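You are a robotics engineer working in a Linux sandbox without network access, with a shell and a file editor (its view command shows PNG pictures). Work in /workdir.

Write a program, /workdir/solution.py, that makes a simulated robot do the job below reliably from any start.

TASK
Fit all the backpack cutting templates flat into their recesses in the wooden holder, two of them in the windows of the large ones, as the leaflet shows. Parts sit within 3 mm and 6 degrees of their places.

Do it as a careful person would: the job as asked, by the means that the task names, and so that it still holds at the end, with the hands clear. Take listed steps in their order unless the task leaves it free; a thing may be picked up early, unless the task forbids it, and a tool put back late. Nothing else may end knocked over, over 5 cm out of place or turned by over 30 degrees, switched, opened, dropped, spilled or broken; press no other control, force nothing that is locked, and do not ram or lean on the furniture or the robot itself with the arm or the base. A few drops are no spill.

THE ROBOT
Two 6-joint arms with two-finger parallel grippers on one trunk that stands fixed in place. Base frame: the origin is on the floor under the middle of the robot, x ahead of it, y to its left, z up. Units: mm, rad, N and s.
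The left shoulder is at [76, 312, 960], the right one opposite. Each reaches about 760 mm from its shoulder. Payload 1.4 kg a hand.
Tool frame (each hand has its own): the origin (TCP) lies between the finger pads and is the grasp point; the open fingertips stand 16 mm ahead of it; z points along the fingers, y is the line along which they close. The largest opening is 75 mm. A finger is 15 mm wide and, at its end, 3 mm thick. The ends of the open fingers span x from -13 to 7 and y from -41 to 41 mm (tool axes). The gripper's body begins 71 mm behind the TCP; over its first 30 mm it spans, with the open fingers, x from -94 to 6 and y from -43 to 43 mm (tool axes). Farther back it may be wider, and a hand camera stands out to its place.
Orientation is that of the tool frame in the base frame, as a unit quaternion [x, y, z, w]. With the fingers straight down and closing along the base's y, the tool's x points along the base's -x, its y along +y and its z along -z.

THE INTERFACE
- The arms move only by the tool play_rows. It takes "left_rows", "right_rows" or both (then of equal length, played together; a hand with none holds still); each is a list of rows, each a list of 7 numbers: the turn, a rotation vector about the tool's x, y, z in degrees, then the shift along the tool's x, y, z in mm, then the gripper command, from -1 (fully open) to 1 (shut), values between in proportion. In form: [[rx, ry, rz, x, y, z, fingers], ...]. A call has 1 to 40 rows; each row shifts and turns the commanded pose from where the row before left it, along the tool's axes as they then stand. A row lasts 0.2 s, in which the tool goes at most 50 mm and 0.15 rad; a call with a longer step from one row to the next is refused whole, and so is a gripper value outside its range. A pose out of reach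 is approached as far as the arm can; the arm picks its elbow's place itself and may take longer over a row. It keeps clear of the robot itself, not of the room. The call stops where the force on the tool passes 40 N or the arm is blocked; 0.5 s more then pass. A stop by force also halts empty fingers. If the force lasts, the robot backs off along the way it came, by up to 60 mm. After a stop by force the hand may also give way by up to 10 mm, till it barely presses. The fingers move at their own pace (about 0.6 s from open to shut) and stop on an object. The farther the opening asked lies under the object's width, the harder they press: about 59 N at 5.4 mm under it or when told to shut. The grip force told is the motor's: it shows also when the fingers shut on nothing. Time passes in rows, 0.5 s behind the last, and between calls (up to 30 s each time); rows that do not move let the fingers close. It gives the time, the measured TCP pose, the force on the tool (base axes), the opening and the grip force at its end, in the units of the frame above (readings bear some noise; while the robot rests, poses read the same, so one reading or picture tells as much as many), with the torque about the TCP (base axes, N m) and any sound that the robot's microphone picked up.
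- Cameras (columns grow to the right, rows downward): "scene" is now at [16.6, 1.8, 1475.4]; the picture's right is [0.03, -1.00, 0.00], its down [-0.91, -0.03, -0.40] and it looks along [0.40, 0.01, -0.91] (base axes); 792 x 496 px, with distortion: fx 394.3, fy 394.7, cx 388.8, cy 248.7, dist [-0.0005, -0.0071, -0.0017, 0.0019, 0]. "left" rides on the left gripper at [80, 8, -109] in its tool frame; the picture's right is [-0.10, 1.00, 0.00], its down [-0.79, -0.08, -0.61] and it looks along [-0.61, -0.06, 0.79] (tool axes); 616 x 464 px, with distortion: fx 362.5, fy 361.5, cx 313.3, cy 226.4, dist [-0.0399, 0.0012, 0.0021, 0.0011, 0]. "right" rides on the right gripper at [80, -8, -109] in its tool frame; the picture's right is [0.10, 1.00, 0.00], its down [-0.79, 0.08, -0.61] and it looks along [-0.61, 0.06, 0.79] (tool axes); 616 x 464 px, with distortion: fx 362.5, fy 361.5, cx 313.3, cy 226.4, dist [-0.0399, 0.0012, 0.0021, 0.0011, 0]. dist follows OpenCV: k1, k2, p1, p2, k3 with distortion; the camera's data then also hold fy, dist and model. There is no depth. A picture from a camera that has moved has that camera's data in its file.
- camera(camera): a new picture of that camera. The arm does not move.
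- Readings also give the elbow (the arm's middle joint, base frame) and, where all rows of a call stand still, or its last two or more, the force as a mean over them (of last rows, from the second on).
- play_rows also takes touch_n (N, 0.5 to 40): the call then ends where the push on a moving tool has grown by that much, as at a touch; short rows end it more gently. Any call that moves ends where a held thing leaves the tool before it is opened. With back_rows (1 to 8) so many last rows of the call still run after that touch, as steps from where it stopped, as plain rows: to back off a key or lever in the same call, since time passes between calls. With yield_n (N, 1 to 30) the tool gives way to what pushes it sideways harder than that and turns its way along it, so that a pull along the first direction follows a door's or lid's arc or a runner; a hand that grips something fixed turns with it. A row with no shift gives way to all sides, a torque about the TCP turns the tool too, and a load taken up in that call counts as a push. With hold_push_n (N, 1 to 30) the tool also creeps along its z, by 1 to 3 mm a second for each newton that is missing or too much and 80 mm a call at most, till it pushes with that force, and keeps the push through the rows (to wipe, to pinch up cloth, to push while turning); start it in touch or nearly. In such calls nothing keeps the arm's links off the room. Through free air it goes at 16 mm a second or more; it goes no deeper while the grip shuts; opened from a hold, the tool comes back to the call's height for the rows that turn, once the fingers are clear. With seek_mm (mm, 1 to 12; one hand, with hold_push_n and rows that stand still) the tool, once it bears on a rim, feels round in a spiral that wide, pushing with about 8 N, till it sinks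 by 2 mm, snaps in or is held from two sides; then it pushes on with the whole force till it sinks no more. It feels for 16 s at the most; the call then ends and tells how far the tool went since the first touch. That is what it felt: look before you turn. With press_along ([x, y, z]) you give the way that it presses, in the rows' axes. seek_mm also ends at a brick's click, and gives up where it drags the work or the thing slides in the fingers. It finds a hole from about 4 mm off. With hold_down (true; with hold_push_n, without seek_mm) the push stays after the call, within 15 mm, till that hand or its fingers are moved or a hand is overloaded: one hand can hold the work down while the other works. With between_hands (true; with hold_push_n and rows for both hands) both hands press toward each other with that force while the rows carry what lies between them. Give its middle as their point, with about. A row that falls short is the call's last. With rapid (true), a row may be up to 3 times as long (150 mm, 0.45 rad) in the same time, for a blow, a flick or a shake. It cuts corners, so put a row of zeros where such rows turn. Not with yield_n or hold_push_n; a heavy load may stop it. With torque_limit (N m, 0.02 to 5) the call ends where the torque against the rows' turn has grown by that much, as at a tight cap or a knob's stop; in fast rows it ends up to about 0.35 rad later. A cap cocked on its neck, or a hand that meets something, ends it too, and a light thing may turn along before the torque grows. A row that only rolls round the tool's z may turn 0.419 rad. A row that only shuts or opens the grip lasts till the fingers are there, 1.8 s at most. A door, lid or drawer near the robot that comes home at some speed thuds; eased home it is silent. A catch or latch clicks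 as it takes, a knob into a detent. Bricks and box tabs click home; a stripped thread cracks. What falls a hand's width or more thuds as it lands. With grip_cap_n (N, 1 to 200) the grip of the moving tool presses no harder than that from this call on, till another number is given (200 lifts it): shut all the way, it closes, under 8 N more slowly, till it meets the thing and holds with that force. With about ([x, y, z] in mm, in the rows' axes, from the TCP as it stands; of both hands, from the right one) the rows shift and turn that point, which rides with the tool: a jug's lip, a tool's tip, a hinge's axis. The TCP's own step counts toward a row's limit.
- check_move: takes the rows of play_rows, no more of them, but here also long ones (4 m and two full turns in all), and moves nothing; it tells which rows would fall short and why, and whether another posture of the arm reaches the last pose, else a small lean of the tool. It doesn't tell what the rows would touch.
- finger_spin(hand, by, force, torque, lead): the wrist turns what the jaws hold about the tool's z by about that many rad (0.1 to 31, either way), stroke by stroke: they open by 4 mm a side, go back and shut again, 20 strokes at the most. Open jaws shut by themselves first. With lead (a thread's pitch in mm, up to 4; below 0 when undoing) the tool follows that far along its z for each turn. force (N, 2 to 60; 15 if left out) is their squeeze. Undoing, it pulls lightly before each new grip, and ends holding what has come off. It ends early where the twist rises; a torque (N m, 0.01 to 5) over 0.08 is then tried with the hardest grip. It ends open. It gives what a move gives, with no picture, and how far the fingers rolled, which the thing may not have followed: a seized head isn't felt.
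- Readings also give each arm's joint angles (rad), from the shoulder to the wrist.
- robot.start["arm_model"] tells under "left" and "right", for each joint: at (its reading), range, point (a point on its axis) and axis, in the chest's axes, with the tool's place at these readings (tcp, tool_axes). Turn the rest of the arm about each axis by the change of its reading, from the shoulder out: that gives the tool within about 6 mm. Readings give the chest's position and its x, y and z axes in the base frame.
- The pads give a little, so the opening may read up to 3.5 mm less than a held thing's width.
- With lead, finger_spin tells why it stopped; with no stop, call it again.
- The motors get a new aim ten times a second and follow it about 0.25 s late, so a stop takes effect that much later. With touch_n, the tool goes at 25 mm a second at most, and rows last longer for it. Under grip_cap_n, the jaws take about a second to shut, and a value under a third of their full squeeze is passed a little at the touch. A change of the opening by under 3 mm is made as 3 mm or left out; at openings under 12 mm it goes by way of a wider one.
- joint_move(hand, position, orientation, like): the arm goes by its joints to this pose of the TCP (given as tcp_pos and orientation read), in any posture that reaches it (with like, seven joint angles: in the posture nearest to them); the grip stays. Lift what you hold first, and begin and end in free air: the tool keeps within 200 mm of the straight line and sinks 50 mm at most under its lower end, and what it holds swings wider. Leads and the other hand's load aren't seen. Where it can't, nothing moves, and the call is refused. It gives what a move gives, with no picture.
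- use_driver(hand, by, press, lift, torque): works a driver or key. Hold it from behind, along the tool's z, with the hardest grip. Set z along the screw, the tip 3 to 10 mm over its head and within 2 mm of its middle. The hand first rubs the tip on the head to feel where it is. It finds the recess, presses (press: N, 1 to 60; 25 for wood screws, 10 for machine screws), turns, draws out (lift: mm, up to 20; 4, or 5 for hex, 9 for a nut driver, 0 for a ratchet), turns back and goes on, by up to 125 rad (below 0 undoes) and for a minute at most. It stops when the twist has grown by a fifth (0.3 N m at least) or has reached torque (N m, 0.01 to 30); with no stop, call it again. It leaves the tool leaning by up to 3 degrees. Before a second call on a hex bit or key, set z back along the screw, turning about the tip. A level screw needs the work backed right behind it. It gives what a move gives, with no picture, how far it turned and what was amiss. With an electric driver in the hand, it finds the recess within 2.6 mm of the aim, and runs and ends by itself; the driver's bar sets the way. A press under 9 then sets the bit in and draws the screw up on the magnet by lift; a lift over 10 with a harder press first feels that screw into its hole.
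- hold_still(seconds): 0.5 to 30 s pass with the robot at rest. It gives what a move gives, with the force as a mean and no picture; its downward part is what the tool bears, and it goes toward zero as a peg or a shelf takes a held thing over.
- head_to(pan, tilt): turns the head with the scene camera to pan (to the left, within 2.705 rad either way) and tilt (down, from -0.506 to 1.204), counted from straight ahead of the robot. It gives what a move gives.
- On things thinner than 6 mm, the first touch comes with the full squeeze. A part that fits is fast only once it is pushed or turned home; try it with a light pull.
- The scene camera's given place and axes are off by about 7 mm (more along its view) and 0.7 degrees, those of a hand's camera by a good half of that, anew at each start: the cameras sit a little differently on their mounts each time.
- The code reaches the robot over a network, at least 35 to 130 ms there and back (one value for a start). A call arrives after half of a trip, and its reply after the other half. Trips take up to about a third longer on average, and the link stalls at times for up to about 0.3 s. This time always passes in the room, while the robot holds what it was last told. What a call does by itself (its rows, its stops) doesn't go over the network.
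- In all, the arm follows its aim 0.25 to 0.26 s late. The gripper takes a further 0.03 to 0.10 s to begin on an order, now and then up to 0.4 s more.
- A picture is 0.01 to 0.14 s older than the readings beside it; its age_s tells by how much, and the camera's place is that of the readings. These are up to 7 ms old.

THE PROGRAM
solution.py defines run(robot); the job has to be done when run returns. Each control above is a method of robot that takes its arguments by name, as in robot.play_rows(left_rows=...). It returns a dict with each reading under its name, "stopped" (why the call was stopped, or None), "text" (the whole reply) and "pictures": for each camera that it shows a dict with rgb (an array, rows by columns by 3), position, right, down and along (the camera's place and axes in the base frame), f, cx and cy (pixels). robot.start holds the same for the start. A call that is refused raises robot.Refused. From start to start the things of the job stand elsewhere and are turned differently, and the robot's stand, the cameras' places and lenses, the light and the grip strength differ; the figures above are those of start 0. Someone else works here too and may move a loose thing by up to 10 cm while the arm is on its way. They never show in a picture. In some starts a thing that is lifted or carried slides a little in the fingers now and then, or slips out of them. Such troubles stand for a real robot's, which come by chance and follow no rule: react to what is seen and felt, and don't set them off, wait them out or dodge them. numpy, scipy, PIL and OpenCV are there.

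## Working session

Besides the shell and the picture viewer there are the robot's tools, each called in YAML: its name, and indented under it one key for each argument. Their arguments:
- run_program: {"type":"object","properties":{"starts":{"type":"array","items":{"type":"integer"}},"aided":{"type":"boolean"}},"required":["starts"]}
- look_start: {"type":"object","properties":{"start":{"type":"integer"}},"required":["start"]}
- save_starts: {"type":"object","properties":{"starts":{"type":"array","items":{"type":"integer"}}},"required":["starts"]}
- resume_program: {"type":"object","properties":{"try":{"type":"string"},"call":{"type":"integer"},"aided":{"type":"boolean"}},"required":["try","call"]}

Start 0 reads:
time_s: 0.0
left_tcp_pos: [250.9, 478.9, 985.0]
left_orientation: [-0.003, 1.0, 0.008, 0.0]
left_ft_force: [0.7, 0.4, 0.4]
left_torque: [0.01, -0.02, -0.02]
left_width: 74.9
left_gripper_force: 0.1
left_joint angles: [-0.646, 0.08, 0.0, 1.723, 1.33, 1.583, -0.641]
left_elbow: [93.1, 325.0, 1222.9]
right_tcp_pos: [276.3, -449.4, 985.6]
right_orientation: [0.001, 1.0, -0.007, -0.001]
right_ft_force: [1.4, -0.2, -0.3]
right_torque: [-0.03, 0.02, 0.03]
right_width: 74.9
right_gripper_force: 0.0
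right_joint angles: [-0.513, 0.101, 0.0, 1.696, 1.337, 1.585, -0.511]
right_elbow: [100.9, -323.1, 1222.8]
chest position: [-0.1, 0.0, 959.9]
chest axes: [[1.0, -0.0002, 0.0], [0.0002, 1.0, 0.0], [0.0, 0.0, 1.0]]
head pan, tilt: [0.03, 1.154]
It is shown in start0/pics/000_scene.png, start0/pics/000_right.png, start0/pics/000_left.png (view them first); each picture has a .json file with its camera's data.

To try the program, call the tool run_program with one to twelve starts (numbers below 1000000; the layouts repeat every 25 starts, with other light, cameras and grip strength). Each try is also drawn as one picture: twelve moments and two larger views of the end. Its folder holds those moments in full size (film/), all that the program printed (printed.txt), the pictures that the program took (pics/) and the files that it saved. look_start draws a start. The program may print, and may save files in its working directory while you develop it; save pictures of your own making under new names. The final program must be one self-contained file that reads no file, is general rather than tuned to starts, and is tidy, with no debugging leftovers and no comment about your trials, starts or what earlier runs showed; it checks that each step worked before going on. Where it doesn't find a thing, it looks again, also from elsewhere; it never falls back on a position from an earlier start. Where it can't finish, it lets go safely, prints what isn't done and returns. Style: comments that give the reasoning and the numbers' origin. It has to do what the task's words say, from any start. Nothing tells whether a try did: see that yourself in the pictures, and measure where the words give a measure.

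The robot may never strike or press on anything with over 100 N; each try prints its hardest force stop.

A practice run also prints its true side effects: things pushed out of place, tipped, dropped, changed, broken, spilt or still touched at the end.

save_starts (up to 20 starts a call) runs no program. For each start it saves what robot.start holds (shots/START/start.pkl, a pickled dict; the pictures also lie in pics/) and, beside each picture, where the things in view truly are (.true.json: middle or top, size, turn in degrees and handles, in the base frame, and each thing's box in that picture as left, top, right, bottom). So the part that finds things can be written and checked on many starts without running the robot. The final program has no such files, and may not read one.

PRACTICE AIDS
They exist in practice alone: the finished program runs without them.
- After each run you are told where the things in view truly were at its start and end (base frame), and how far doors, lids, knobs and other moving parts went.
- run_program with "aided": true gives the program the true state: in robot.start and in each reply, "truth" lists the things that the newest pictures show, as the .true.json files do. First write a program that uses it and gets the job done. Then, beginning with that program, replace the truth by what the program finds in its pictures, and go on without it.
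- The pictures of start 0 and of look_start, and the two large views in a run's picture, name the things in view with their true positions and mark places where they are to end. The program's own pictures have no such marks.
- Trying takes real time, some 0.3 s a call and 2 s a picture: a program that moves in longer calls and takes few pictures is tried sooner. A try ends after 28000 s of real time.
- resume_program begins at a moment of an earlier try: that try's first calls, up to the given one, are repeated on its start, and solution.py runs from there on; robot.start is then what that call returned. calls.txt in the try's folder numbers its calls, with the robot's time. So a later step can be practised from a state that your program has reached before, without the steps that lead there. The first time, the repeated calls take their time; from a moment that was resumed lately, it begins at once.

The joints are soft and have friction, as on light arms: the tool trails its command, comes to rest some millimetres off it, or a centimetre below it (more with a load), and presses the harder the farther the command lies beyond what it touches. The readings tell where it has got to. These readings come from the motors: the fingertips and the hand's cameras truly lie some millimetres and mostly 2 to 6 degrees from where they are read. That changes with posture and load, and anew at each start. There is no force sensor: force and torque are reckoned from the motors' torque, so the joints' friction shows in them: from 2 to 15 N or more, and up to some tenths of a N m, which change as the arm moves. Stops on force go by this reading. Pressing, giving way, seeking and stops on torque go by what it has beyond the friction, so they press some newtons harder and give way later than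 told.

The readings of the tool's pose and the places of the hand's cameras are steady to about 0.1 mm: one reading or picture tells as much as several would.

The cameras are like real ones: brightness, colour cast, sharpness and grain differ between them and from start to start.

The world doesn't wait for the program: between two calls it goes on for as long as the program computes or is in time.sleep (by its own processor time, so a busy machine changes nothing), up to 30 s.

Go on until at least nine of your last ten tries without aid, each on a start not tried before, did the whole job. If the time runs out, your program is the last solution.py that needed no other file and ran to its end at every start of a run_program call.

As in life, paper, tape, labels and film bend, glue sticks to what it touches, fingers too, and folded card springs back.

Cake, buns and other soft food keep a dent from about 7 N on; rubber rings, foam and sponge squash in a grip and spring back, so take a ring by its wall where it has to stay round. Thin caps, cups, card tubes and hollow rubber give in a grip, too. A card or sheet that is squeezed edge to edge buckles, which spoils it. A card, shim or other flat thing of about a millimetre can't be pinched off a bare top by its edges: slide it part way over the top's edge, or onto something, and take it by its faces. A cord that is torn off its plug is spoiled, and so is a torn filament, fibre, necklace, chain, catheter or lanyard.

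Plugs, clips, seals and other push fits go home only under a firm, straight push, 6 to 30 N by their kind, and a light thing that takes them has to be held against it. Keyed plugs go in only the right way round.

```bash
cd /workdir; ls -laR . | head -50; cat start0/pics/*.json; nproc; free -g; python3 -V; python3 -c "import cv2, numpy, scipy; print(cv2.__version__, numpy.__version__, scipy.__version__)"
```

```text
.:
total 16
drwxr-xr-x  4 agent agent 4096 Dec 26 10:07 .
drwxr-xr-x 22 root  root  4096 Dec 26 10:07 ..
drwxr-xr-x  2 agent agent 4096 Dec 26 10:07 pics
drwxr-xr-x  3 agent agent 4096 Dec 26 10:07 start0

./pics:
total 8
drwxr-xr-x 2 agent agent 4096 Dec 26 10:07 .
drwxr-xr-x 4 agent agent 4096 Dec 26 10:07 ..

./start0:
total 12
drwxr-xr-x 3 agent agent 4096 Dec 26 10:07 .
drwxr-xr-x 4 agent agent 4096 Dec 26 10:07 ..
drwxr-xr-x 2 agent agent 4096 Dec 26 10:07 pics

./start0/pics:
total 1292
drwxr-xr-x 2 agent agent   4096 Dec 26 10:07 .
drwxr-xr-x 3 agent agent   4096 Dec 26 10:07 ..
-rw-r--r-- 1 agent agent    273 Jan  1  1970 000_left.json
-rw-r--r-- 1 agent agent 356731 Jan  1  1970 000_left.png
-rw-r--r-- 1 agent agent    276 Jan  1  1970 000_right.json
-rw-r--r-- 1 agent agent 327049 Jan  1  1970 000_right.png
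-rw-r--r-- 1 agent agent    272 Jan  1  1970 000_scene.json
-rw-r--r-- 1 agent agent 610356 Jan  1  1970 000_scene.png
{"position": [170.7, 485.0, 1093.9], "right": [0.092, 0.9957, 0.0153], "down": [0.7884, -0.0822, 0.6097], "along": [0.6082, -0.044, -0.7926], "f": 362.5, "cx": 313.3, "cy": 226.4, "fy": 361.5, "dist": [-0.0399, 0.0012, 0.0021, 0.0011, 0], "model": "radial", "age_s": 0.096}{"position": [196.2, -455.3, 1094.9], "right": [-0.0962, 0.9953, -0.0136], "down": [0.7889, 0.0846, 0.6088], "along": [0.6071, 0.0478, -0.7932], "f": 362.5, "cx": 313.3, "cy": 226.4, "fy": 361.5, "dist": [-0.0399, 0.0012, 0.0021, 0.0011, 0], "model": "radial", "age_s": 0.072}{"position": [16.6, 1.8, 1475.4], "right": [0.0292, -0.9996, 0.0], "down": [-0.914, -0.0267, -0.4049], "along": [0.4048, 0.0118, -0.9143], "f": 394.3, "cx": 388.8, "cy": 248.7, "fy": 394.7, "dist": [-0.0005, -0.0071, -0.0017, 0.0019, 0], "model": "radial", "age_s": 0.062}2
               total        used        free      shared  buff/cache   available
Mem:               3           0           3           0           0           3
Swap:              0           0           0
Python 3.13.15
4.12.0 2.3.5 1.16.1
```

View /workdir/start0/pics/000_scene.png

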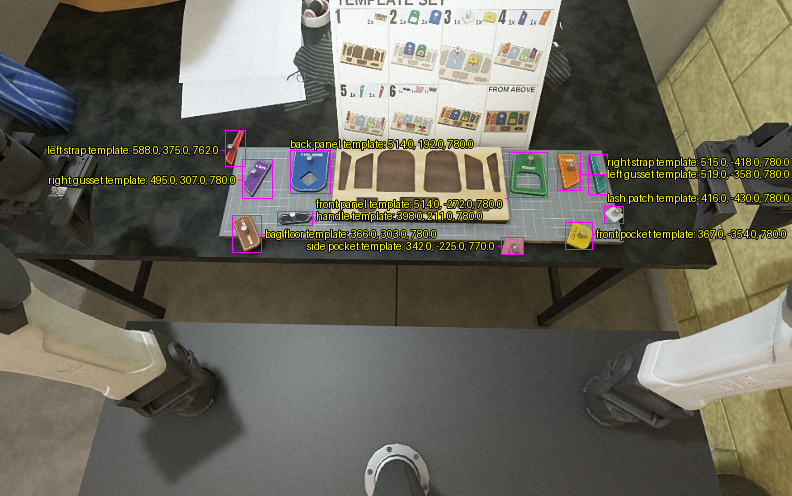

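View /workdir/start0/pics/000_right.png

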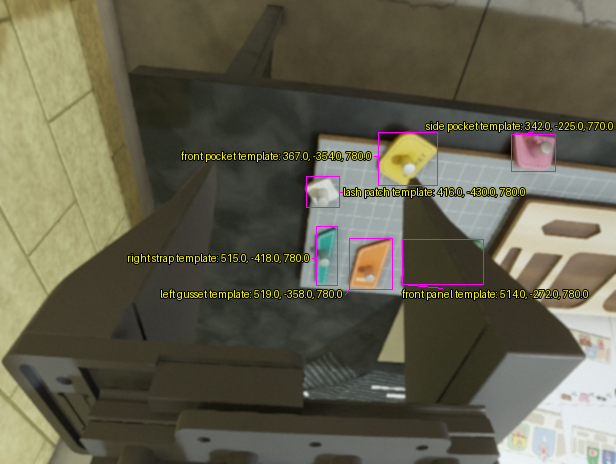

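View /workdir/start0/pics/000_left.png

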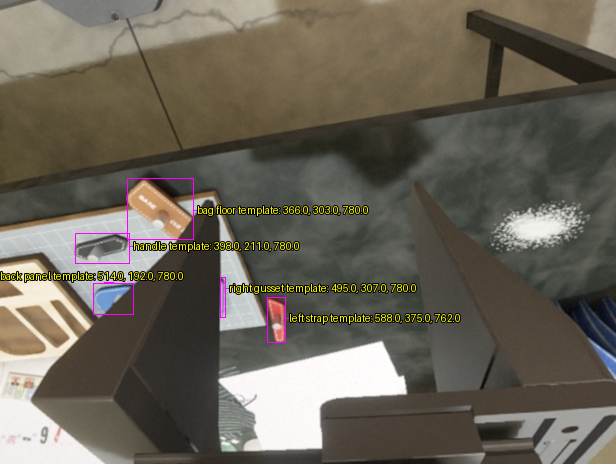

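save_starts:
  starts: [0,1,2,3,4,5,6,7,8,9,10,11,12]

```text
shots/0: start.pkl, pics/000_scene.true.json, pics/000_right.true.json, pics/000_left.true.json
shots/1: start.pkl, pics/000_scene.true.json, pics/000_right.true.json, pics/000_left.true.json
shots/2: start.pkl, pics/000_scene.true.json, pics/000_right.true.json, pics/000_left.true.json
shots/3: start.pkl, pics/000_scene.true.json, pics/000_right.true.json, pics/000_left.true.json
shots/4: start.pkl, pics/000_scene.true.json, pics/000_right.true.json, pics/000_left.true.json
shots/5: start.pkl, pics/000_scene.true.json, pics/000_right.true.json, pics/000_left.true.json
shots/6: start.pkl, pics/000_scene.true.json, pics/000_right.true.json, pics/000_left.true.json
shots/7: start.pkl, pics/000_scene.true.json, pics/000_right.true.json, pics/000_left.true.json
shots/8: start.pkl, pics/000_scene.true.json, pics/000_right.true.json, pics/000_left.true.json
shots/9: start.pkl, pics/000_scene.true.json, pics/000_right.true.json, pics/000_left.true.json
shots/10: start.pkl, pics/000_scene.true.json, pics/000_right.true.json, pics/000_left.true.json
shots/11: start.pkl, pics/000_scene.true.json, pics/000_right.true.json, pics/000_left.true.json
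shots/12: start.pkl, pics/000_scene.true.json, pics/000_right.true.json, pics/000_left.true.json
```

look_start:
  start: 1

```text
time_s: 0.0
left_tcp_pos: [336.7, 335.3, 987.0]
left_orientation: [0.006, 1.0, 0.002, 0.002]
left_ft_force: [0.2, 0.7, -0.1]
left_torque: [0.02, 0.02, 0.01]
left_width: 75.0
left_gripper_force: 0.1
left_joint angles: [-0.106, 0.187, 0.0, 1.592, 1.356, 1.574, -0.119]
left_elbow: [129.0, 306.9, 1219.0]
right_tcp_pos: [269.3, -40.3, 987.3]
right_orientation: [-0.002, 1.0, 0.004, -0.001]
right_ft_force: [0.2, 0.8, -0.7]
right_torque: [0.02, 0.0, 0.0]
right_width: 75.0
right_gripper_force: 0.0
right_joint angles: [0.796, 0.349, 0.0, 1.384, 1.403, 1.562, 0.792]
right_elbow: [136.9, -220.9, 1208.1]
chest position: [-0.0, -0.0, 960.1]
chest axes: [[1.0, -0.0002, 0.0], [0.0002, 1.0, 0.0], [0.0, 0.0, 1.0]]
head pan, tilt: [0.087, 1.094]
pictures: runs/002_start1/pics/000_scene.png, runs/002_start1/pics/000_right.png, runs/002_start1/pics/000_left.png
```

save_starts:
  starts: [13,14,15,16,17,18,19,20,21,22,23,24]

```text
shots/13: start.pkl, pics/000_scene.true.json, pics/000_right.true.json, pics/000_left.true.json
shots/14: start.pkl, pics/000_scene.true.json, pics/000_right.true.json, pics/000_left.true.json
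shots/15: start.pkl, pics/000_scene.true.json, pics/000_right.true.json, pics/000_left.true.json
shots/16: start.pkl, pics/000_scene.true.json, pics/000_right.true.json, pics/000_left.true.json
shots/17: start.pkl, pics/000_scene.true.json, pics/000_right.true.json, pics/000_left.true.json
shots/18: start.pkl, pics/000_scene.true.json, pics/000_right.true.json, pics/000_left.true.json
shots/19: start.pkl, pics/000_scene.true.json, pics/000_right.true.json, pics/000_left.true.json
shots/20: start.pkl, pics/000_scene.true.json, pics/000_right.true.json, pics/000_left.true.json
shots/21: start.pkl, pics/000_scene.true.json, pics/000_right.true.json, pics/000_left.true.json
shots/22: start.pkl, pics/000_scene.true.json, pics/000_right.true.json, pics/000_left.true.json
shots/23: start.pkl, pics/000_scene.true.json, pics/000_right.true.json, pics/000_left.true.json
shots/24: start.pkl, pics/000_scene.true.json, pics/000_right.true.json, pics/000_left.true.json
```

```bash
cd /workdir; ls -R shots/0 runs; cat shots/0/pics/000_scene.true.json; echo; python3 -c "
import pickle
s=pickle.load(open('shots/0/start.pkl','rb'))
for k,v in s.items():
    if k=='pictures':
        for c,p in v.items(): print(c,{a:(b if a!='rgb' else b.shape) for a,b in p.items()})
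    else: print(k,':',v)
"
```

```text
runs:
002_start1

runs/002_start1:
pics

runs/002_start1/pics:
000_left.json
000_left.png
000_right.json
000_right.png
000_scene.json
000_scene.png

shots/0:
pics
start.pkl

shots/0/pics:
000_left.json
000_left.png
000_left.true.json
000_right.json
000_right.png
000_right.true.json
000_scene.json
000_scene.png
000_scene.true.json
{"time_s": 0.0, "things": [{"name": "back panel template", "centre": [514.0, 192.0, 780.0], "size": [78.0, 104.0, 24.0], "yaw": 90.0, "tilt": 0, "foot_top_z": [768.0, 792.0], "box": [290, 150, 330, 193]}, {"name": "front panel template", "centre": [514.0, -272.0, 780.0], "size": [76.0, 104.0, 24.0], "yaw": -96.0, "tilt": 0, "foot_top_z": [768.0, 792.0], "box": [509, 152, 547, 197]}, {"name": "left gusset template", "centre": [519.0, -358.0, 780.0], "size": [36.0, 88.0, 24.0], "yaw": 90.0, "tilt": 0, "foot_top_z": [768.0, 792.0], "box": [557, 153, 580, 190]}, {"name": "right gusset template", "centre": [495.0, 307.0, 780.0], "size": [36.0, 88.0, 24.0], "yaw": 70.0, "tilt": 0, "foot_top_z": [768.0, 792.0], "box": [242, 159, 272, 198]}, {"name": "left strap template", "centre": [588.0, 375.0, 762.0], "size": [22.0, 97.0, 24.0], "yaw": 83.0, "tilt": 0, "foot_top_z": [750.0, 774.0], "box": [225, 130, 245, 166]}, {"name": "right strap template", "centre": [515.0, -418.0, 780.0], "size": [22.0, 97.0, 24.0], "yaw": 90.0, "tilt": 0, "foot_top_z": [768.0, 792.0], "box": [588, 154, 607, 194]}, {"name": "bag floor template", "centre": [366.0, 303.0, 780.0], "size": [78.0, 38.0, 24.0], "yaw": 28.0, "tilt": 0, "foot_top_z": [768.0, 792.0], "box": [232, 215, 261, 252]}, {"name": "side pocket template", "centre": [342.0, -225.0, 770.0], "size": [43.0, 34.0, 24.0], "yaw": 90.0, "tilt": 44, "foot_top_z": [749.0, 790.0], "box":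 [501, 237, 523, 254]}, {"name": "handle template", "centre": [398.0, 211.0, 780.0], "size": [70.0, 22.0, 24.0], "yaw": 96.0, "tilt": 0, "foot_top_z": [768.0, 792.0], "box": [277, 211, 312, 225]}, {"name": "front pocket template", "centre": [367.0, -354.0, 780.0], "size": [50.0, 40.0, 24.0], "yaw": 155.0, "tilt": 0, "foot_top_z": [768.0, 792.0], "box": [565, 222, 592, 249]}, {"name": "lash patch template", "centre": [416.0, -430.0, 780.0], "size": [34.0, 34.0, 24.0], "yaw": 170.0, "tilt": 0, "foot_top_z": [768.0, 792.0], "box": [604, 206, 623, 223]}]}
stopped : None
text : time_s: 0.0
left_tcp_pos: [250.9, 478.9, 985.0]
left_orientation: [-0.003, 1.0, 0.008, 0.0]
left_ft_force: [0.7, 0.4, 0.4]
left_torque: [0.01, -0.02, -0.02]
left_width: 74.9
left_gripper_force: 0.1
left_joint angles: [-0.646, 0.08, 0.0, 1.723, 1.33, 1.583, -0.641]
left_elbow: [93.1, 325.0, 1222.9]
right_tcp_pos: [276.3, -449.4, 985.6]
right_orientation: [0.001, 1.0, -0.007, -0.001]
right_ft_force: [1.4, -0.2, -0.3]
right_torque: [-0.03, 0.02, 0.03]
right_width: 74.9
right_gripper_force: 0.0
right_joint angles: [-0.513, 0.101, 0.0, 1.696, 1.337, 1.585, -0.511]
right_elbow: [100.9, -323.1, 1222.8]
chest position: [-0.1, 0.0, 959.9]
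chest axes: [[1.0, -0.0002, 0.0], [0.0002, 1.0, 0.0], [0.0, 0.0, 1.0]]
head pan, tilt: [0.03, 1.154]
time_s : 0.0
left_tcp_pos : [250.9, 478.9, 985.0]
left_orientation : [-0.003, 1.0, 0.008, 0.0]
left_ft_force : [0.7, 0.4, 0.4]
left_torque : [0.01, -0.02, -0.02]
left_width : 74.9
left_gripper_force : 0.1
left_joint angles : [-0.646, 0.08, 0.0, 1.723, 1.33, 1.583, -0.641]
left_elbow : [93.1, 325.0, 1222.9]
right_tcp_pos : [276.3, -449.4, 985.6]
right_orientation : [0.001, 1.0, -0.007, -0.001]
right_ft_force : [1.4, -0.2, -0.3]
right_torque : [-0.03, 0.02, 0.03]
right_width : 74.9
right_gripper_force : 0.0
right_joint angles : [-0.513, 0.101, 0.0, 1.696, 1.337, 1.585, -0.511]
right_elbow : [100.9, -323.1, 1222.8]
chest position : [-0.1, 0.0, 959.9]
chest axes : [[1.0, -0.0002, 0.0], [0.0002, 1.0, 0.0], [0.0, 0.0, 1.0]]
head pan, tilt : [0.03, 1.154]
scene {'position': array([  16.6,    1.8, 1475.4]), 'right': array([ 0.0292, -0.9996,  0.    ]), 'down': array([-0.914 , -0.0267, -0.4049]), 'along': array([ 0.4048,  0.0118, -0.9143]), 'f': 394.3, 'cx': 388.8, 'cy': 248.7, 'fy': 394.7, 'dist': array([-0.0005, -0.0071, -0.0017,  0.0019,  0.    ]), 'model': 'radial', 'age_s': 0.062, 'rgb': (496, 792, 3)}
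right {'position': array([ 196.2, -455.3, 1094.9]), 'right': array([-0.0962,  0.9953, -0.0136]), 'down': array([0.7889, 0.0846, 0.6088]), 'along': array([ 0.6071,  0.0478, -0.7932]), 'f': 362.5, 'cx': 313.3, 'cy': 226.4, 'fy': 361.5, 'dist': array([-0.0399,  0.0012,  0.0021,  0.0011,  0.    ]), 'model': 'radial', 'age_s': 0.072, 'rgb': (464, 616, 3)}
left {'position': array([ 170.7,  485. , 1093.9]), 'right': array([0.092 , 0.9957, 0.0153]), 'down': array([ 0.7884, -0.0822,  0.6097]), 'along': array([ 0.6082, -0.044 , -0.7926]), 'f': 362.5, 'cx': 313.3, 'cy': 226.4, 'fy': 361.5, 'dist': array([-0.0399,  0.0012,  0.0021,  0.0011,  0.    ]), 'model': 'radial', 'age_s': 0.096, 'rgb': (464, 616, 3)}
arm_model : {'left': {'at': [-0.64542, 0.07994, 0.0, 1.72281, 1.32994, 1.58301, -0.64054], 'range': [[-2.58309, 3.01942], [-1.53589, 2.05949], [0.0, 0.0], [0.03491, 3.05433], [-1.53589, 1.53589], [0.03491, 3.10669], [-2.05949, 2.05949]], 'point': [[60.0, 300.0, -40.9], [76.0, 312.0, 0.0], [76.0, 312.0, 0.0], [92.8, 324.7, 263.2], [294.3, 476.4, 265.2], [326.4, 500.6, 191.6], [294.8, 477.4, 155.9]], 'axis': [[0.0, 0.0, -1.0], [-0.6016, 0.7988, 0.0], [0.0, 0.0, 0.0], [-0.6016, 0.7988, 0.0], [-0.6016, 0.7988, 0.0], [0.7988, 0.6015, 0.0089], [0.0002, -0.0151, 0.9999]], 'slides': [False, False, False, False, False, False, False], 'tcp': [250.8, 479.1, 24.9], 'tool_axes': [[-1.0, -0.005, 0.0001], [-0.005, 0.9999, 0.0151], [-0.0002, 0.0151, -0.9999]]}, 'right': {'at': [-0.5133, 0.10193, 0.0, 1.69681, 1.33727, 1.58406, -0.51121], 'range': [[-2.58309, 3.01942], [-1.53589, 2.05949], [0.0, 0.0], [0.03491, 3.05433], [-1.53589, 1.53589], [0.03491, 3.10669], [-2.05949, 2.05949]], 'point': [[60.0, -300.0, -40.9], [77.4, -309.8, 0.0], [77.4, -309.8, 0.0], [100.8, -323.0, 262.6], [320.5, -446.9,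 265.7], [355.3, -466.5, 191.9], [320.8, -447.6, 156.4]], 'axis': [[0.0, 0.0, 1.0], [0.4911, 0.8711, 0.0], [0.0, 0.0, 0.0], [0.4911, 0.8711, 0.0], [0.4911, 0.8711, 0.0], [-0.8711, 0.4911, -0.0056], [-0.0016, -0.0143, -0.9999]], 'slides': [False, False, False, False, False, False, False], 'tcp': [276.6, -449.4, 25.5], 'tool_axes': [[-1.0, 0.0021, 0.0016], [0.0021, 0.9999, -0.0144], [-0.0016, -0.0143, -0.9999]]}}
```

View /workdir/runs/002_start1/pics/000_scene.png

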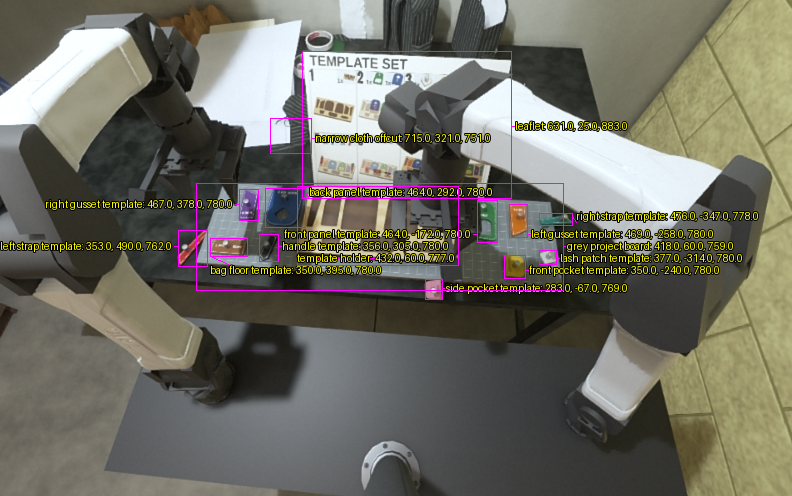

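```bash
cd /workdir; python3 -c "
import json,pickle
for s in range(25):
    th={}
    for c in ['scene','left','right']:
        for t in json.load(open(f'shots/{s}/pics/000_{c}.true.json'))['things']: th[t['name']]=t
    st=pickle.load(open(f'shots/{s}/start.pkl','rb'))
    print('==',s,st['left_tcp_pos'],st['right_tcp_pos'],st['head pan, tilt'], st['chest position'])
    for n,t in th.items():
        print('  ',n[:16].ljust(16),*[int(v) for v in t['centre']],'|',*[int(v) for v in t['size']],'|',t['yaw'],t['tilt'], {k:v for k,v in t.items() if k not in ('name','centre','size','yaw','tilt','box','foot_top_z')} or '')
" > all_truth.txt; head -120 all_truth.txt
```

```text
== 0 [250.9, 478.9, 985.0] [276.3, -449.4, 985.6] [0.03, 1.154] [-0.1, 0.0, 959.9]
   back panel templ 514 192 780 | 78 104 24 | 90.0 0 
   front panel temp 514 -272 780 | 76 104 24 | -96.0 0 
   left gusset temp 519 -358 780 | 36 88 24 | 90.0 0 
   right gusset tem 495 307 780 | 36 88 24 | 70.0 0 
   left strap templ 588 375 762 | 22 97 24 | 83.0 0 
   right strap temp 515 -418 780 | 22 97 24 | 90.0 0 
   bag floor templa 366 303 780 | 78 38 24 | 28.0 0 
   side pocket temp 342 -225 770 | 43 34 24 | 90.0 44 
   handle template  398 211 780 | 70 22 24 | 96.0 0 
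   front pocket tem 367 -354 780 | 50 40 24 | 155.0 0 
   lash patch templ 416 -430 780 | 34 34 24 | 170.0 0 
== 1 [336.7, 335.3, 987.0] [269.3, -40.3, 987.3] [0.087, 1.094] [-0.0, -0.0, 960.1]
   back panel templ 464 292 780 | 78 104 24 | 90.0 0 
   front panel temp 464 -172 780 | 76 104 24 | -96.0 0 
   left gusset temp 469 -258 780 | 36 88 24 | 90.0 0 
   right gusset tem 467 378 780 | 36 88 24 | -85.0 0 
   left strap templ 353 490 762 | 22 97 24 | 67.0 0 
   right strap temp 476 -347 778 | 22 97 24 | -164.0 21 
   bag floor templa 350 395 780 | 78 38 24 | 90.0 0 
   side pocket temp 283 -67 769 | 43 34 24 | -172.0 27 
   handle template  356 305 780 | 70 22 24 | -10.0 0 
   front pocket tem 350 -240 780 | 50 40 24 | 180.0 0 
   lash patch templ 377 -314 780 | 34 34 24 | -25.0 0 
   template holder  432 60 777 | 352 176 18 | -90.0 0 
   grey project boa 418 60 759 | 800 220 18 | -90.0 0 
   leaflet          631 25 883 | 420 193 265 | -90.0 0 Traceback (most recent call last):
  File "<string>", line 10, in <module>
    print('  ',n[:16].ljust(16),*[int(v) for v in t['centre']],'|',*[int(v) for v in t['size']],'|',t['yaw'],t['tilt'], {k:v for k,v in t.items() if k not in ('name','centre','size','yaw','tilt','box','foot_top_z')} or '')
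                                                                                     ~^^^^^^^^
KeyError: 'size'
```

```bash
cd /workdir; mkdir -p v; python3 -c "
import cv2,numpy as np,pickle
ims=[]
for s in range(25):
    st=pickle.load(open(f'shots/{s}/start.pkl','rb'))
    im=st['pictures']['scene']['rgb'][:330,80:720,::-1].copy()
    cv2.putText(im,str(s),(5,25),0,0.9,(0,0,255),2)
    ims.append(im)
for k in range(2):
    sub=ims[k*12:k*12+12]
    cv2.imwrite(f'v/m{k}.png',np.vstack([np.hstack(sub[i*3:i*3+3]) for i in range(4)]))
"
```

```text
(no output)
```

```bash
cd /workdir; python3 -c "
import json,pickle
for s in range(25):
    th={}
    for c in ['scene','left','right']:
        for t in json.load(open(f'shots/{s}/pics/000_{c}.true.json'))['things']: th[t['name']]=t
    st=pickle.load(open(f'shots/{s}/start.pkl','rb'))
    print('==',s,st['left_tcp_pos'],st['right_tcp_pos'],st['head pan, tilt'])
    for n,t in th.items():
        if 'size' not in t: print('  ',t); continue
        print('  ',n[:12].ljust(12),*[int(v) for v in t['centre']],'|',int(t['yaw']),t['tilt'], {k:v for k,v in t.items() if k not in ('name','centre','size','yaw','tilt','box','foot_top_z')} or '', t['size'] if 'templ' not in n[1:] else '')
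" > all_truth.txt; cat all_truth.txt | head -200
```

```text
== 0 [250.9, 478.9, 985.0] [276.3, -449.4, 985.6] [0.03, 1.154]
   back panel t 514 192 780 | 90 0  
   front panel  514 -272 780 | -96 0  
   left gusset  519 -358 780 | 90 0  
   right gusset 495 307 780 | 70 0  
   left strap t 588 375 762 | 83 0  
   right strap  515 -418 780 | 90 0  
   bag floor te 366 303 780 | 28 0  
   side pocket  342 -225 770 | 90 44  
   handle templ 398 211 780 | 96 0  
   front pocket 367 -354 780 | 155 0  
   lash patch t 416 -430 780 | 170 0  
== 1 [336.7, 335.3, 987.0] [269.3, -40.3, 987.3] [0.087, 1.094]
   back panel t 464 292 780 | 90 0  
   front panel  464 -172 780 | -96 0  
   left gusset  469 -258 780 | 90 0  
   right gusset 467 378 780 | -85 0  
   left strap t 353 490 762 | 67 0  
   right strap  476 -347 778 | -164 21  
   bag floor te 350 395 780 | 90 0  
   side pocket  283 -67 769 | -172 27  
   handle templ 356 305 780 | -10 0  
   front pocket 350 -240 780 | 180 0  
   lash patch t 377 -314 780 | -25 0  
   template hol 432 60 777 | -90 0  [352.0, 176.0, 18.0]
   grey project 418 60 759 | -90 0  [800.0, 220.0, 18.0]
   leaflet      631 25 883 | -90 0  [420.0, 193.0, 265.0]
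   {'name': 'narrow cloth offcut', 'centre': [715.0, 321.0, 751.0], 'corners': [[784.0, 355.0, 762.0], [645.0, 375.0, 751.0], [675.0, 293.0, 750.0], [782.0, 301.0, 750.0]], 'top_z': 762.0, 'own_corners': [[645.0, 375.0, 751.0], [699.0, 272.0, 752.0], [782.0, 301.0, 750.0], [784.0, 355.0, 762.0]], 'lies_open': 1.0}
== 2 [216.1, 513.1, 986.4] [298.5, -405.9, 984.9] [0.075, 0.984]
   back panel t 564 292 780 | 90 0  
   front panel  564 -172 780 | -96 0  
   left gusset  569 -258 780 | 90 0  
   right gusset 588 380 780 | 98 0  
   left strap t 632 487 757 | 171 90  
   right strap  526 -355 775 | 33 21  
   bag floor te 416 405 780 | 161 0  
   side pocket  450 -165 780 | 0 0  
   handle templ 456 305 780 | -10 0  
   front pocket 450 -240 780 | 180 0  
   lash patch t 452 -312 780 | -60 0  
== 3 [279.6, 437.2, 985.1] [331.9, -212.1, 987.0] [-0.297, 0.902]
   back panel t 564 92 780 | 90 0  
   front panel  564 -372 780 | -96 0  
   left gusset  569 -458 780 | 90 0  
   right gusset 567 178 780 | -85 0  
   left strap t 623 292 762 | 39 0  
   right strap  522 -537 780 | -24 0  
   bag floor te 450 195 780 | 90 0  
   side pocket  390 -378 769 | -90 37  
   handle templ 437 115 780 | 31 0  
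   front pocket 463 -441 780 | 101 0  
   lash patch t 440 -525 780 | 64 0  
   template hol 532 -140 777 | -90 0  [352.0, 176.0, 18.0]
   grey project 518 -140 759 | -90 0  [800.0, 220.0, 18.0]
   leaflet      731 -175 883 | -90 0  [420.0, 193.0, 265.0]
== 4 [268.6, 458.6, 984.7] [257.4, -467.2, 986.3] [-0.058, 1.016]
   back panel t 564 142 780 | 90 0  
   front panel  564 -322 780 | -96 0  
   left gusset  569 -408 780 | 90 0  
   right gusset 637 243 777 | 49 23  
   left strap t 549 371 762 | 44 0  
   right strap  557 -502 776 | 29 22  
   bag floor te 455 228 780 | -115 0  
   side pocket  390 -198 769 | -90 39  
   handle templ 456 155 780 | -10 0  
   front pocket 433 -310 780 | -64 0  
   lash patch t 432 -519 760 | -159 113  
== 5 [255.6, 475.7, 1028.8] [272.0, -449.8, 1013.0] [-0.028, 0.948]
   back panel t 514 192 780 | 90 0  
   front panel  514 -272 780 | -96 0  
   left gusset  519 -358 780 | 90 0  
   right gusset 517 278 780 | -85 0  
   left strap t 618 327 762 | 33 0  
   right strap  551 -470 756 | -58 101  
   bag floor te 400 295 780 | 90 0  
   side pocket  367 -264 780 | 170 0  
   handle templ 411 180 780 | -146 0  
   front pocket 361 -342 780 | -15 0  
   lash patch t 402 -412 780 | -60 0  
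== 6 [283.5, 428.7, 1006.7] [232.6, -489.7, 1032.8] [-0.089, 1.126]
   back panel t 514 92 780 | 90 0  
   front panel  514 -372 780 | -96 0  
   left gusset  519 -458 780 | 90 0  
   right gusset 517 178 780 | -85 0  
   left strap t 570 240 780 | -107 0  
   right strap  537 -549 777 | 165 22  
   bag floor te 365 199 780 | -147 0  
   side pocket  377 -367 780 | 145 0  
   handle templ 406 105 780 | -10 0  
   front pocket 400 -440 780 | 180 0  
   lash patch t 426 -576 760 | 175 113  
== 7 [265.5, 457.0, 1015.8] [260.0, -467.3, 985.5] [-0.133, 1.201]
   back panel t 464 142 780 | 90 0  
   front panel  464 -322 780 | -96 0  
   left gusset  469 -408 780 | 90 0  
   right gusset 467 228 780 | -85 0  
   left strap t 441 383 762 | -159 0  
   right strap  478 -501 777 | -147 21  
   bag floor te 350 245 780 | 90 0  
   side pocket  318 -309 780 | -45 0  
   handle templ 356 155 780 | -10 0  
   front pocket 363 -393 780 | -46 0  
   lash patch t 345 -482 780 | 157 0  
== 8 [269.8, 456.3, 984.8] [254.7, -469.4, 985.8] [-0.202, 1.0]
   back panel t 514 142 780 | 90 0  
   front panel  514 -322 780 | -96 0  
   left gusset  519 -408 780 | 90 0  
   right gusset 517 228 780 | -85 0  
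   left strap t 546 370 762 | -136 0  
   right strap  515 -468 780 | 90 0  
   bag floor te 400 245 780 | 90 0  
   side pocket  400 -315 780 | 0 0  
   handle templ 339 92 759 | -91 106  
   front pocket 400 -390 780 | 180 0  
   lash patch t 359 -480 780 | -13 0  
== 9 [267.3, 454.5, 1010.6] [257.3, -467.3, 1026.2] [0.03, 0.944]
   back panel t 614 142 780 | 90 0  
   front panel  614 -322 780 | -96 0  
   left gusset  460 -407 780 | -3 0  
   right gusset 617 228 780 | -85 0  
   left strap t 487 349 771 | 161 13  
   right strap  630 -481 780 | 24 0  
   bag floor te 500 245 780 | 90 0  
   side pocket  446 -199 773 | -61 45  
   handle templ 435 149 765 | 109 56  
   front pocket 524 -360 780 | -85 0  
   lash patch t 442 -478 767 | -57 51  
== 10 [268.6, 452.7, 986.2] [256.8, -470.6, 985.5] [-0.093, 1.189]
   back panel t 464 142 780 | 90 0  
   front panel  464 -322 780 | -96 0  
   left gusset  469 -408 780 | 90 0  
   right gusset 482 229 780 | -104 0  
   left strap t 400 348 762 | 49 0  
   right strap  465 -468 780 | 90 0  
   bag floor te 350 245 780 | 90 0  
   side pocket  342 -325 780 | 54 0  
   handle templ 356 136 780 | 134 0  
   front pocket 350 -390 780 | 180 0  
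   lash patch t 324 -526 760 | 19 113  
== 11 [267.5, 453.6, 986.3] [258.1, -470.9, 986.7] [-0.278, 0.951]
   back panel t 514 142 780 | 90 0  
   front panel  514 -322 780 | -96 0  
   left gusset  519 -408 780 | 90 0  
   right gusset 517 228 780 | -85 0  
   left strap t 485 359 762 | 167 0  
   right strap  543 -453 780 | 94 0  
   bag floor te 362 238 780 | -38 0  
   side pocket  421 -333 780 | -166 0  
   handle templ 393 143 780 | -109 0  
   front pocket 400 -390 780 | 180 0  
   lash patch t 363 -527 760 | -112 113  
== 12 [265.7, 456.7, 985.3] [259.8, -465.1, 986.4] [-0.075, 1.004]
   back panel t 564 142 780 | 90 0  
   front panel  564 -322 780 | -96 0  
   left gusset  569 -408 780 | 90 0  
   right gusset 567 228 780 | -85 0  
   left strap t 586 384 762 | 166 0  
   right strap  565 -468 780 | 90 0  
   bag floor te 450 245 780 | 90 0  
   side pocket  399 -263 776 | 137 45  
   handle templ 667 165 762 | -10 0  
   front pocket 450 -390 780 | 180 0  
   lash patch t 480 -507 760 | 155 113  
== 13 [254.1, 476.6, 1012.8] [271.4, -448.4, 985.8] [-0.169, 1.033]
   back panel t 564 192 780 | 90 0  
   front panel  564 -272 780 | -96 0  
   left gusset  569 -358 780 | 90 0  
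   right gusset 567 278 780 | -85 0  
   left strap t 587 409 762 | 138 0  
   right strap  518 -450 777 | -153 21  
   bag floor te 457 304 780 | 163 0  
   side pocket  384 -276 769 | -171 28  
   handle templ 455 168 780 | -179 0  
   front pocket 450 -340 780 | 180 0  
   lash patch t 411 -472 760 | -175 113  
== 14 [248.6, 474.4, 1016.2] [274.7, -447.6, 1028.2] [0.101, 0.834]
   back panel t 564 192 780 | 90 0  
   front panel  564 -272 780 | -96 0  
   left gusset  569 -358 780 | 90 0  
   right gusset 619 278 780 | 88 0  
   left strap t 488 368 777 | 154 23  
   right strap  565 -418 780 | 90 0  
   bag floor te 408 311 780 | -70 0  
   side pocket  450 -265 780 | 0 0  
   handle templ 672 221 762 | -161 0  
   front pocket 474 -351 780 | 6 0  
   lash patch t 452 -412 780 | -60 0  
== 15 [269.6, 458.0, 984.7] [256.7, -467.7, 1022.7] [-0.302, 1.075]
   back panel t 514 142 780 | 90 0  
   front panel  514 -322 780 | -96 0  
   left gusset  519 -408 780 | 90 0  
   right gusset 335 27 762 | 174 0  
   left strap t 599 332 762 | -103 0  
   right strap  513 -485 780 | -69 0  
   bag floor te 400 245 780 | 90 0  
   side pocket  400 -315 780 | 0 0  
   handle templ 388 157 780 | -140 0  
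   front pocket 400 -390 780 | 180 0  
   lash patch t 409 -489 780 | 177 0  
== 16 [319.5, 232.4, 986.9] [284.1, -425.7, 984.7] [0.03, 1.04]
```

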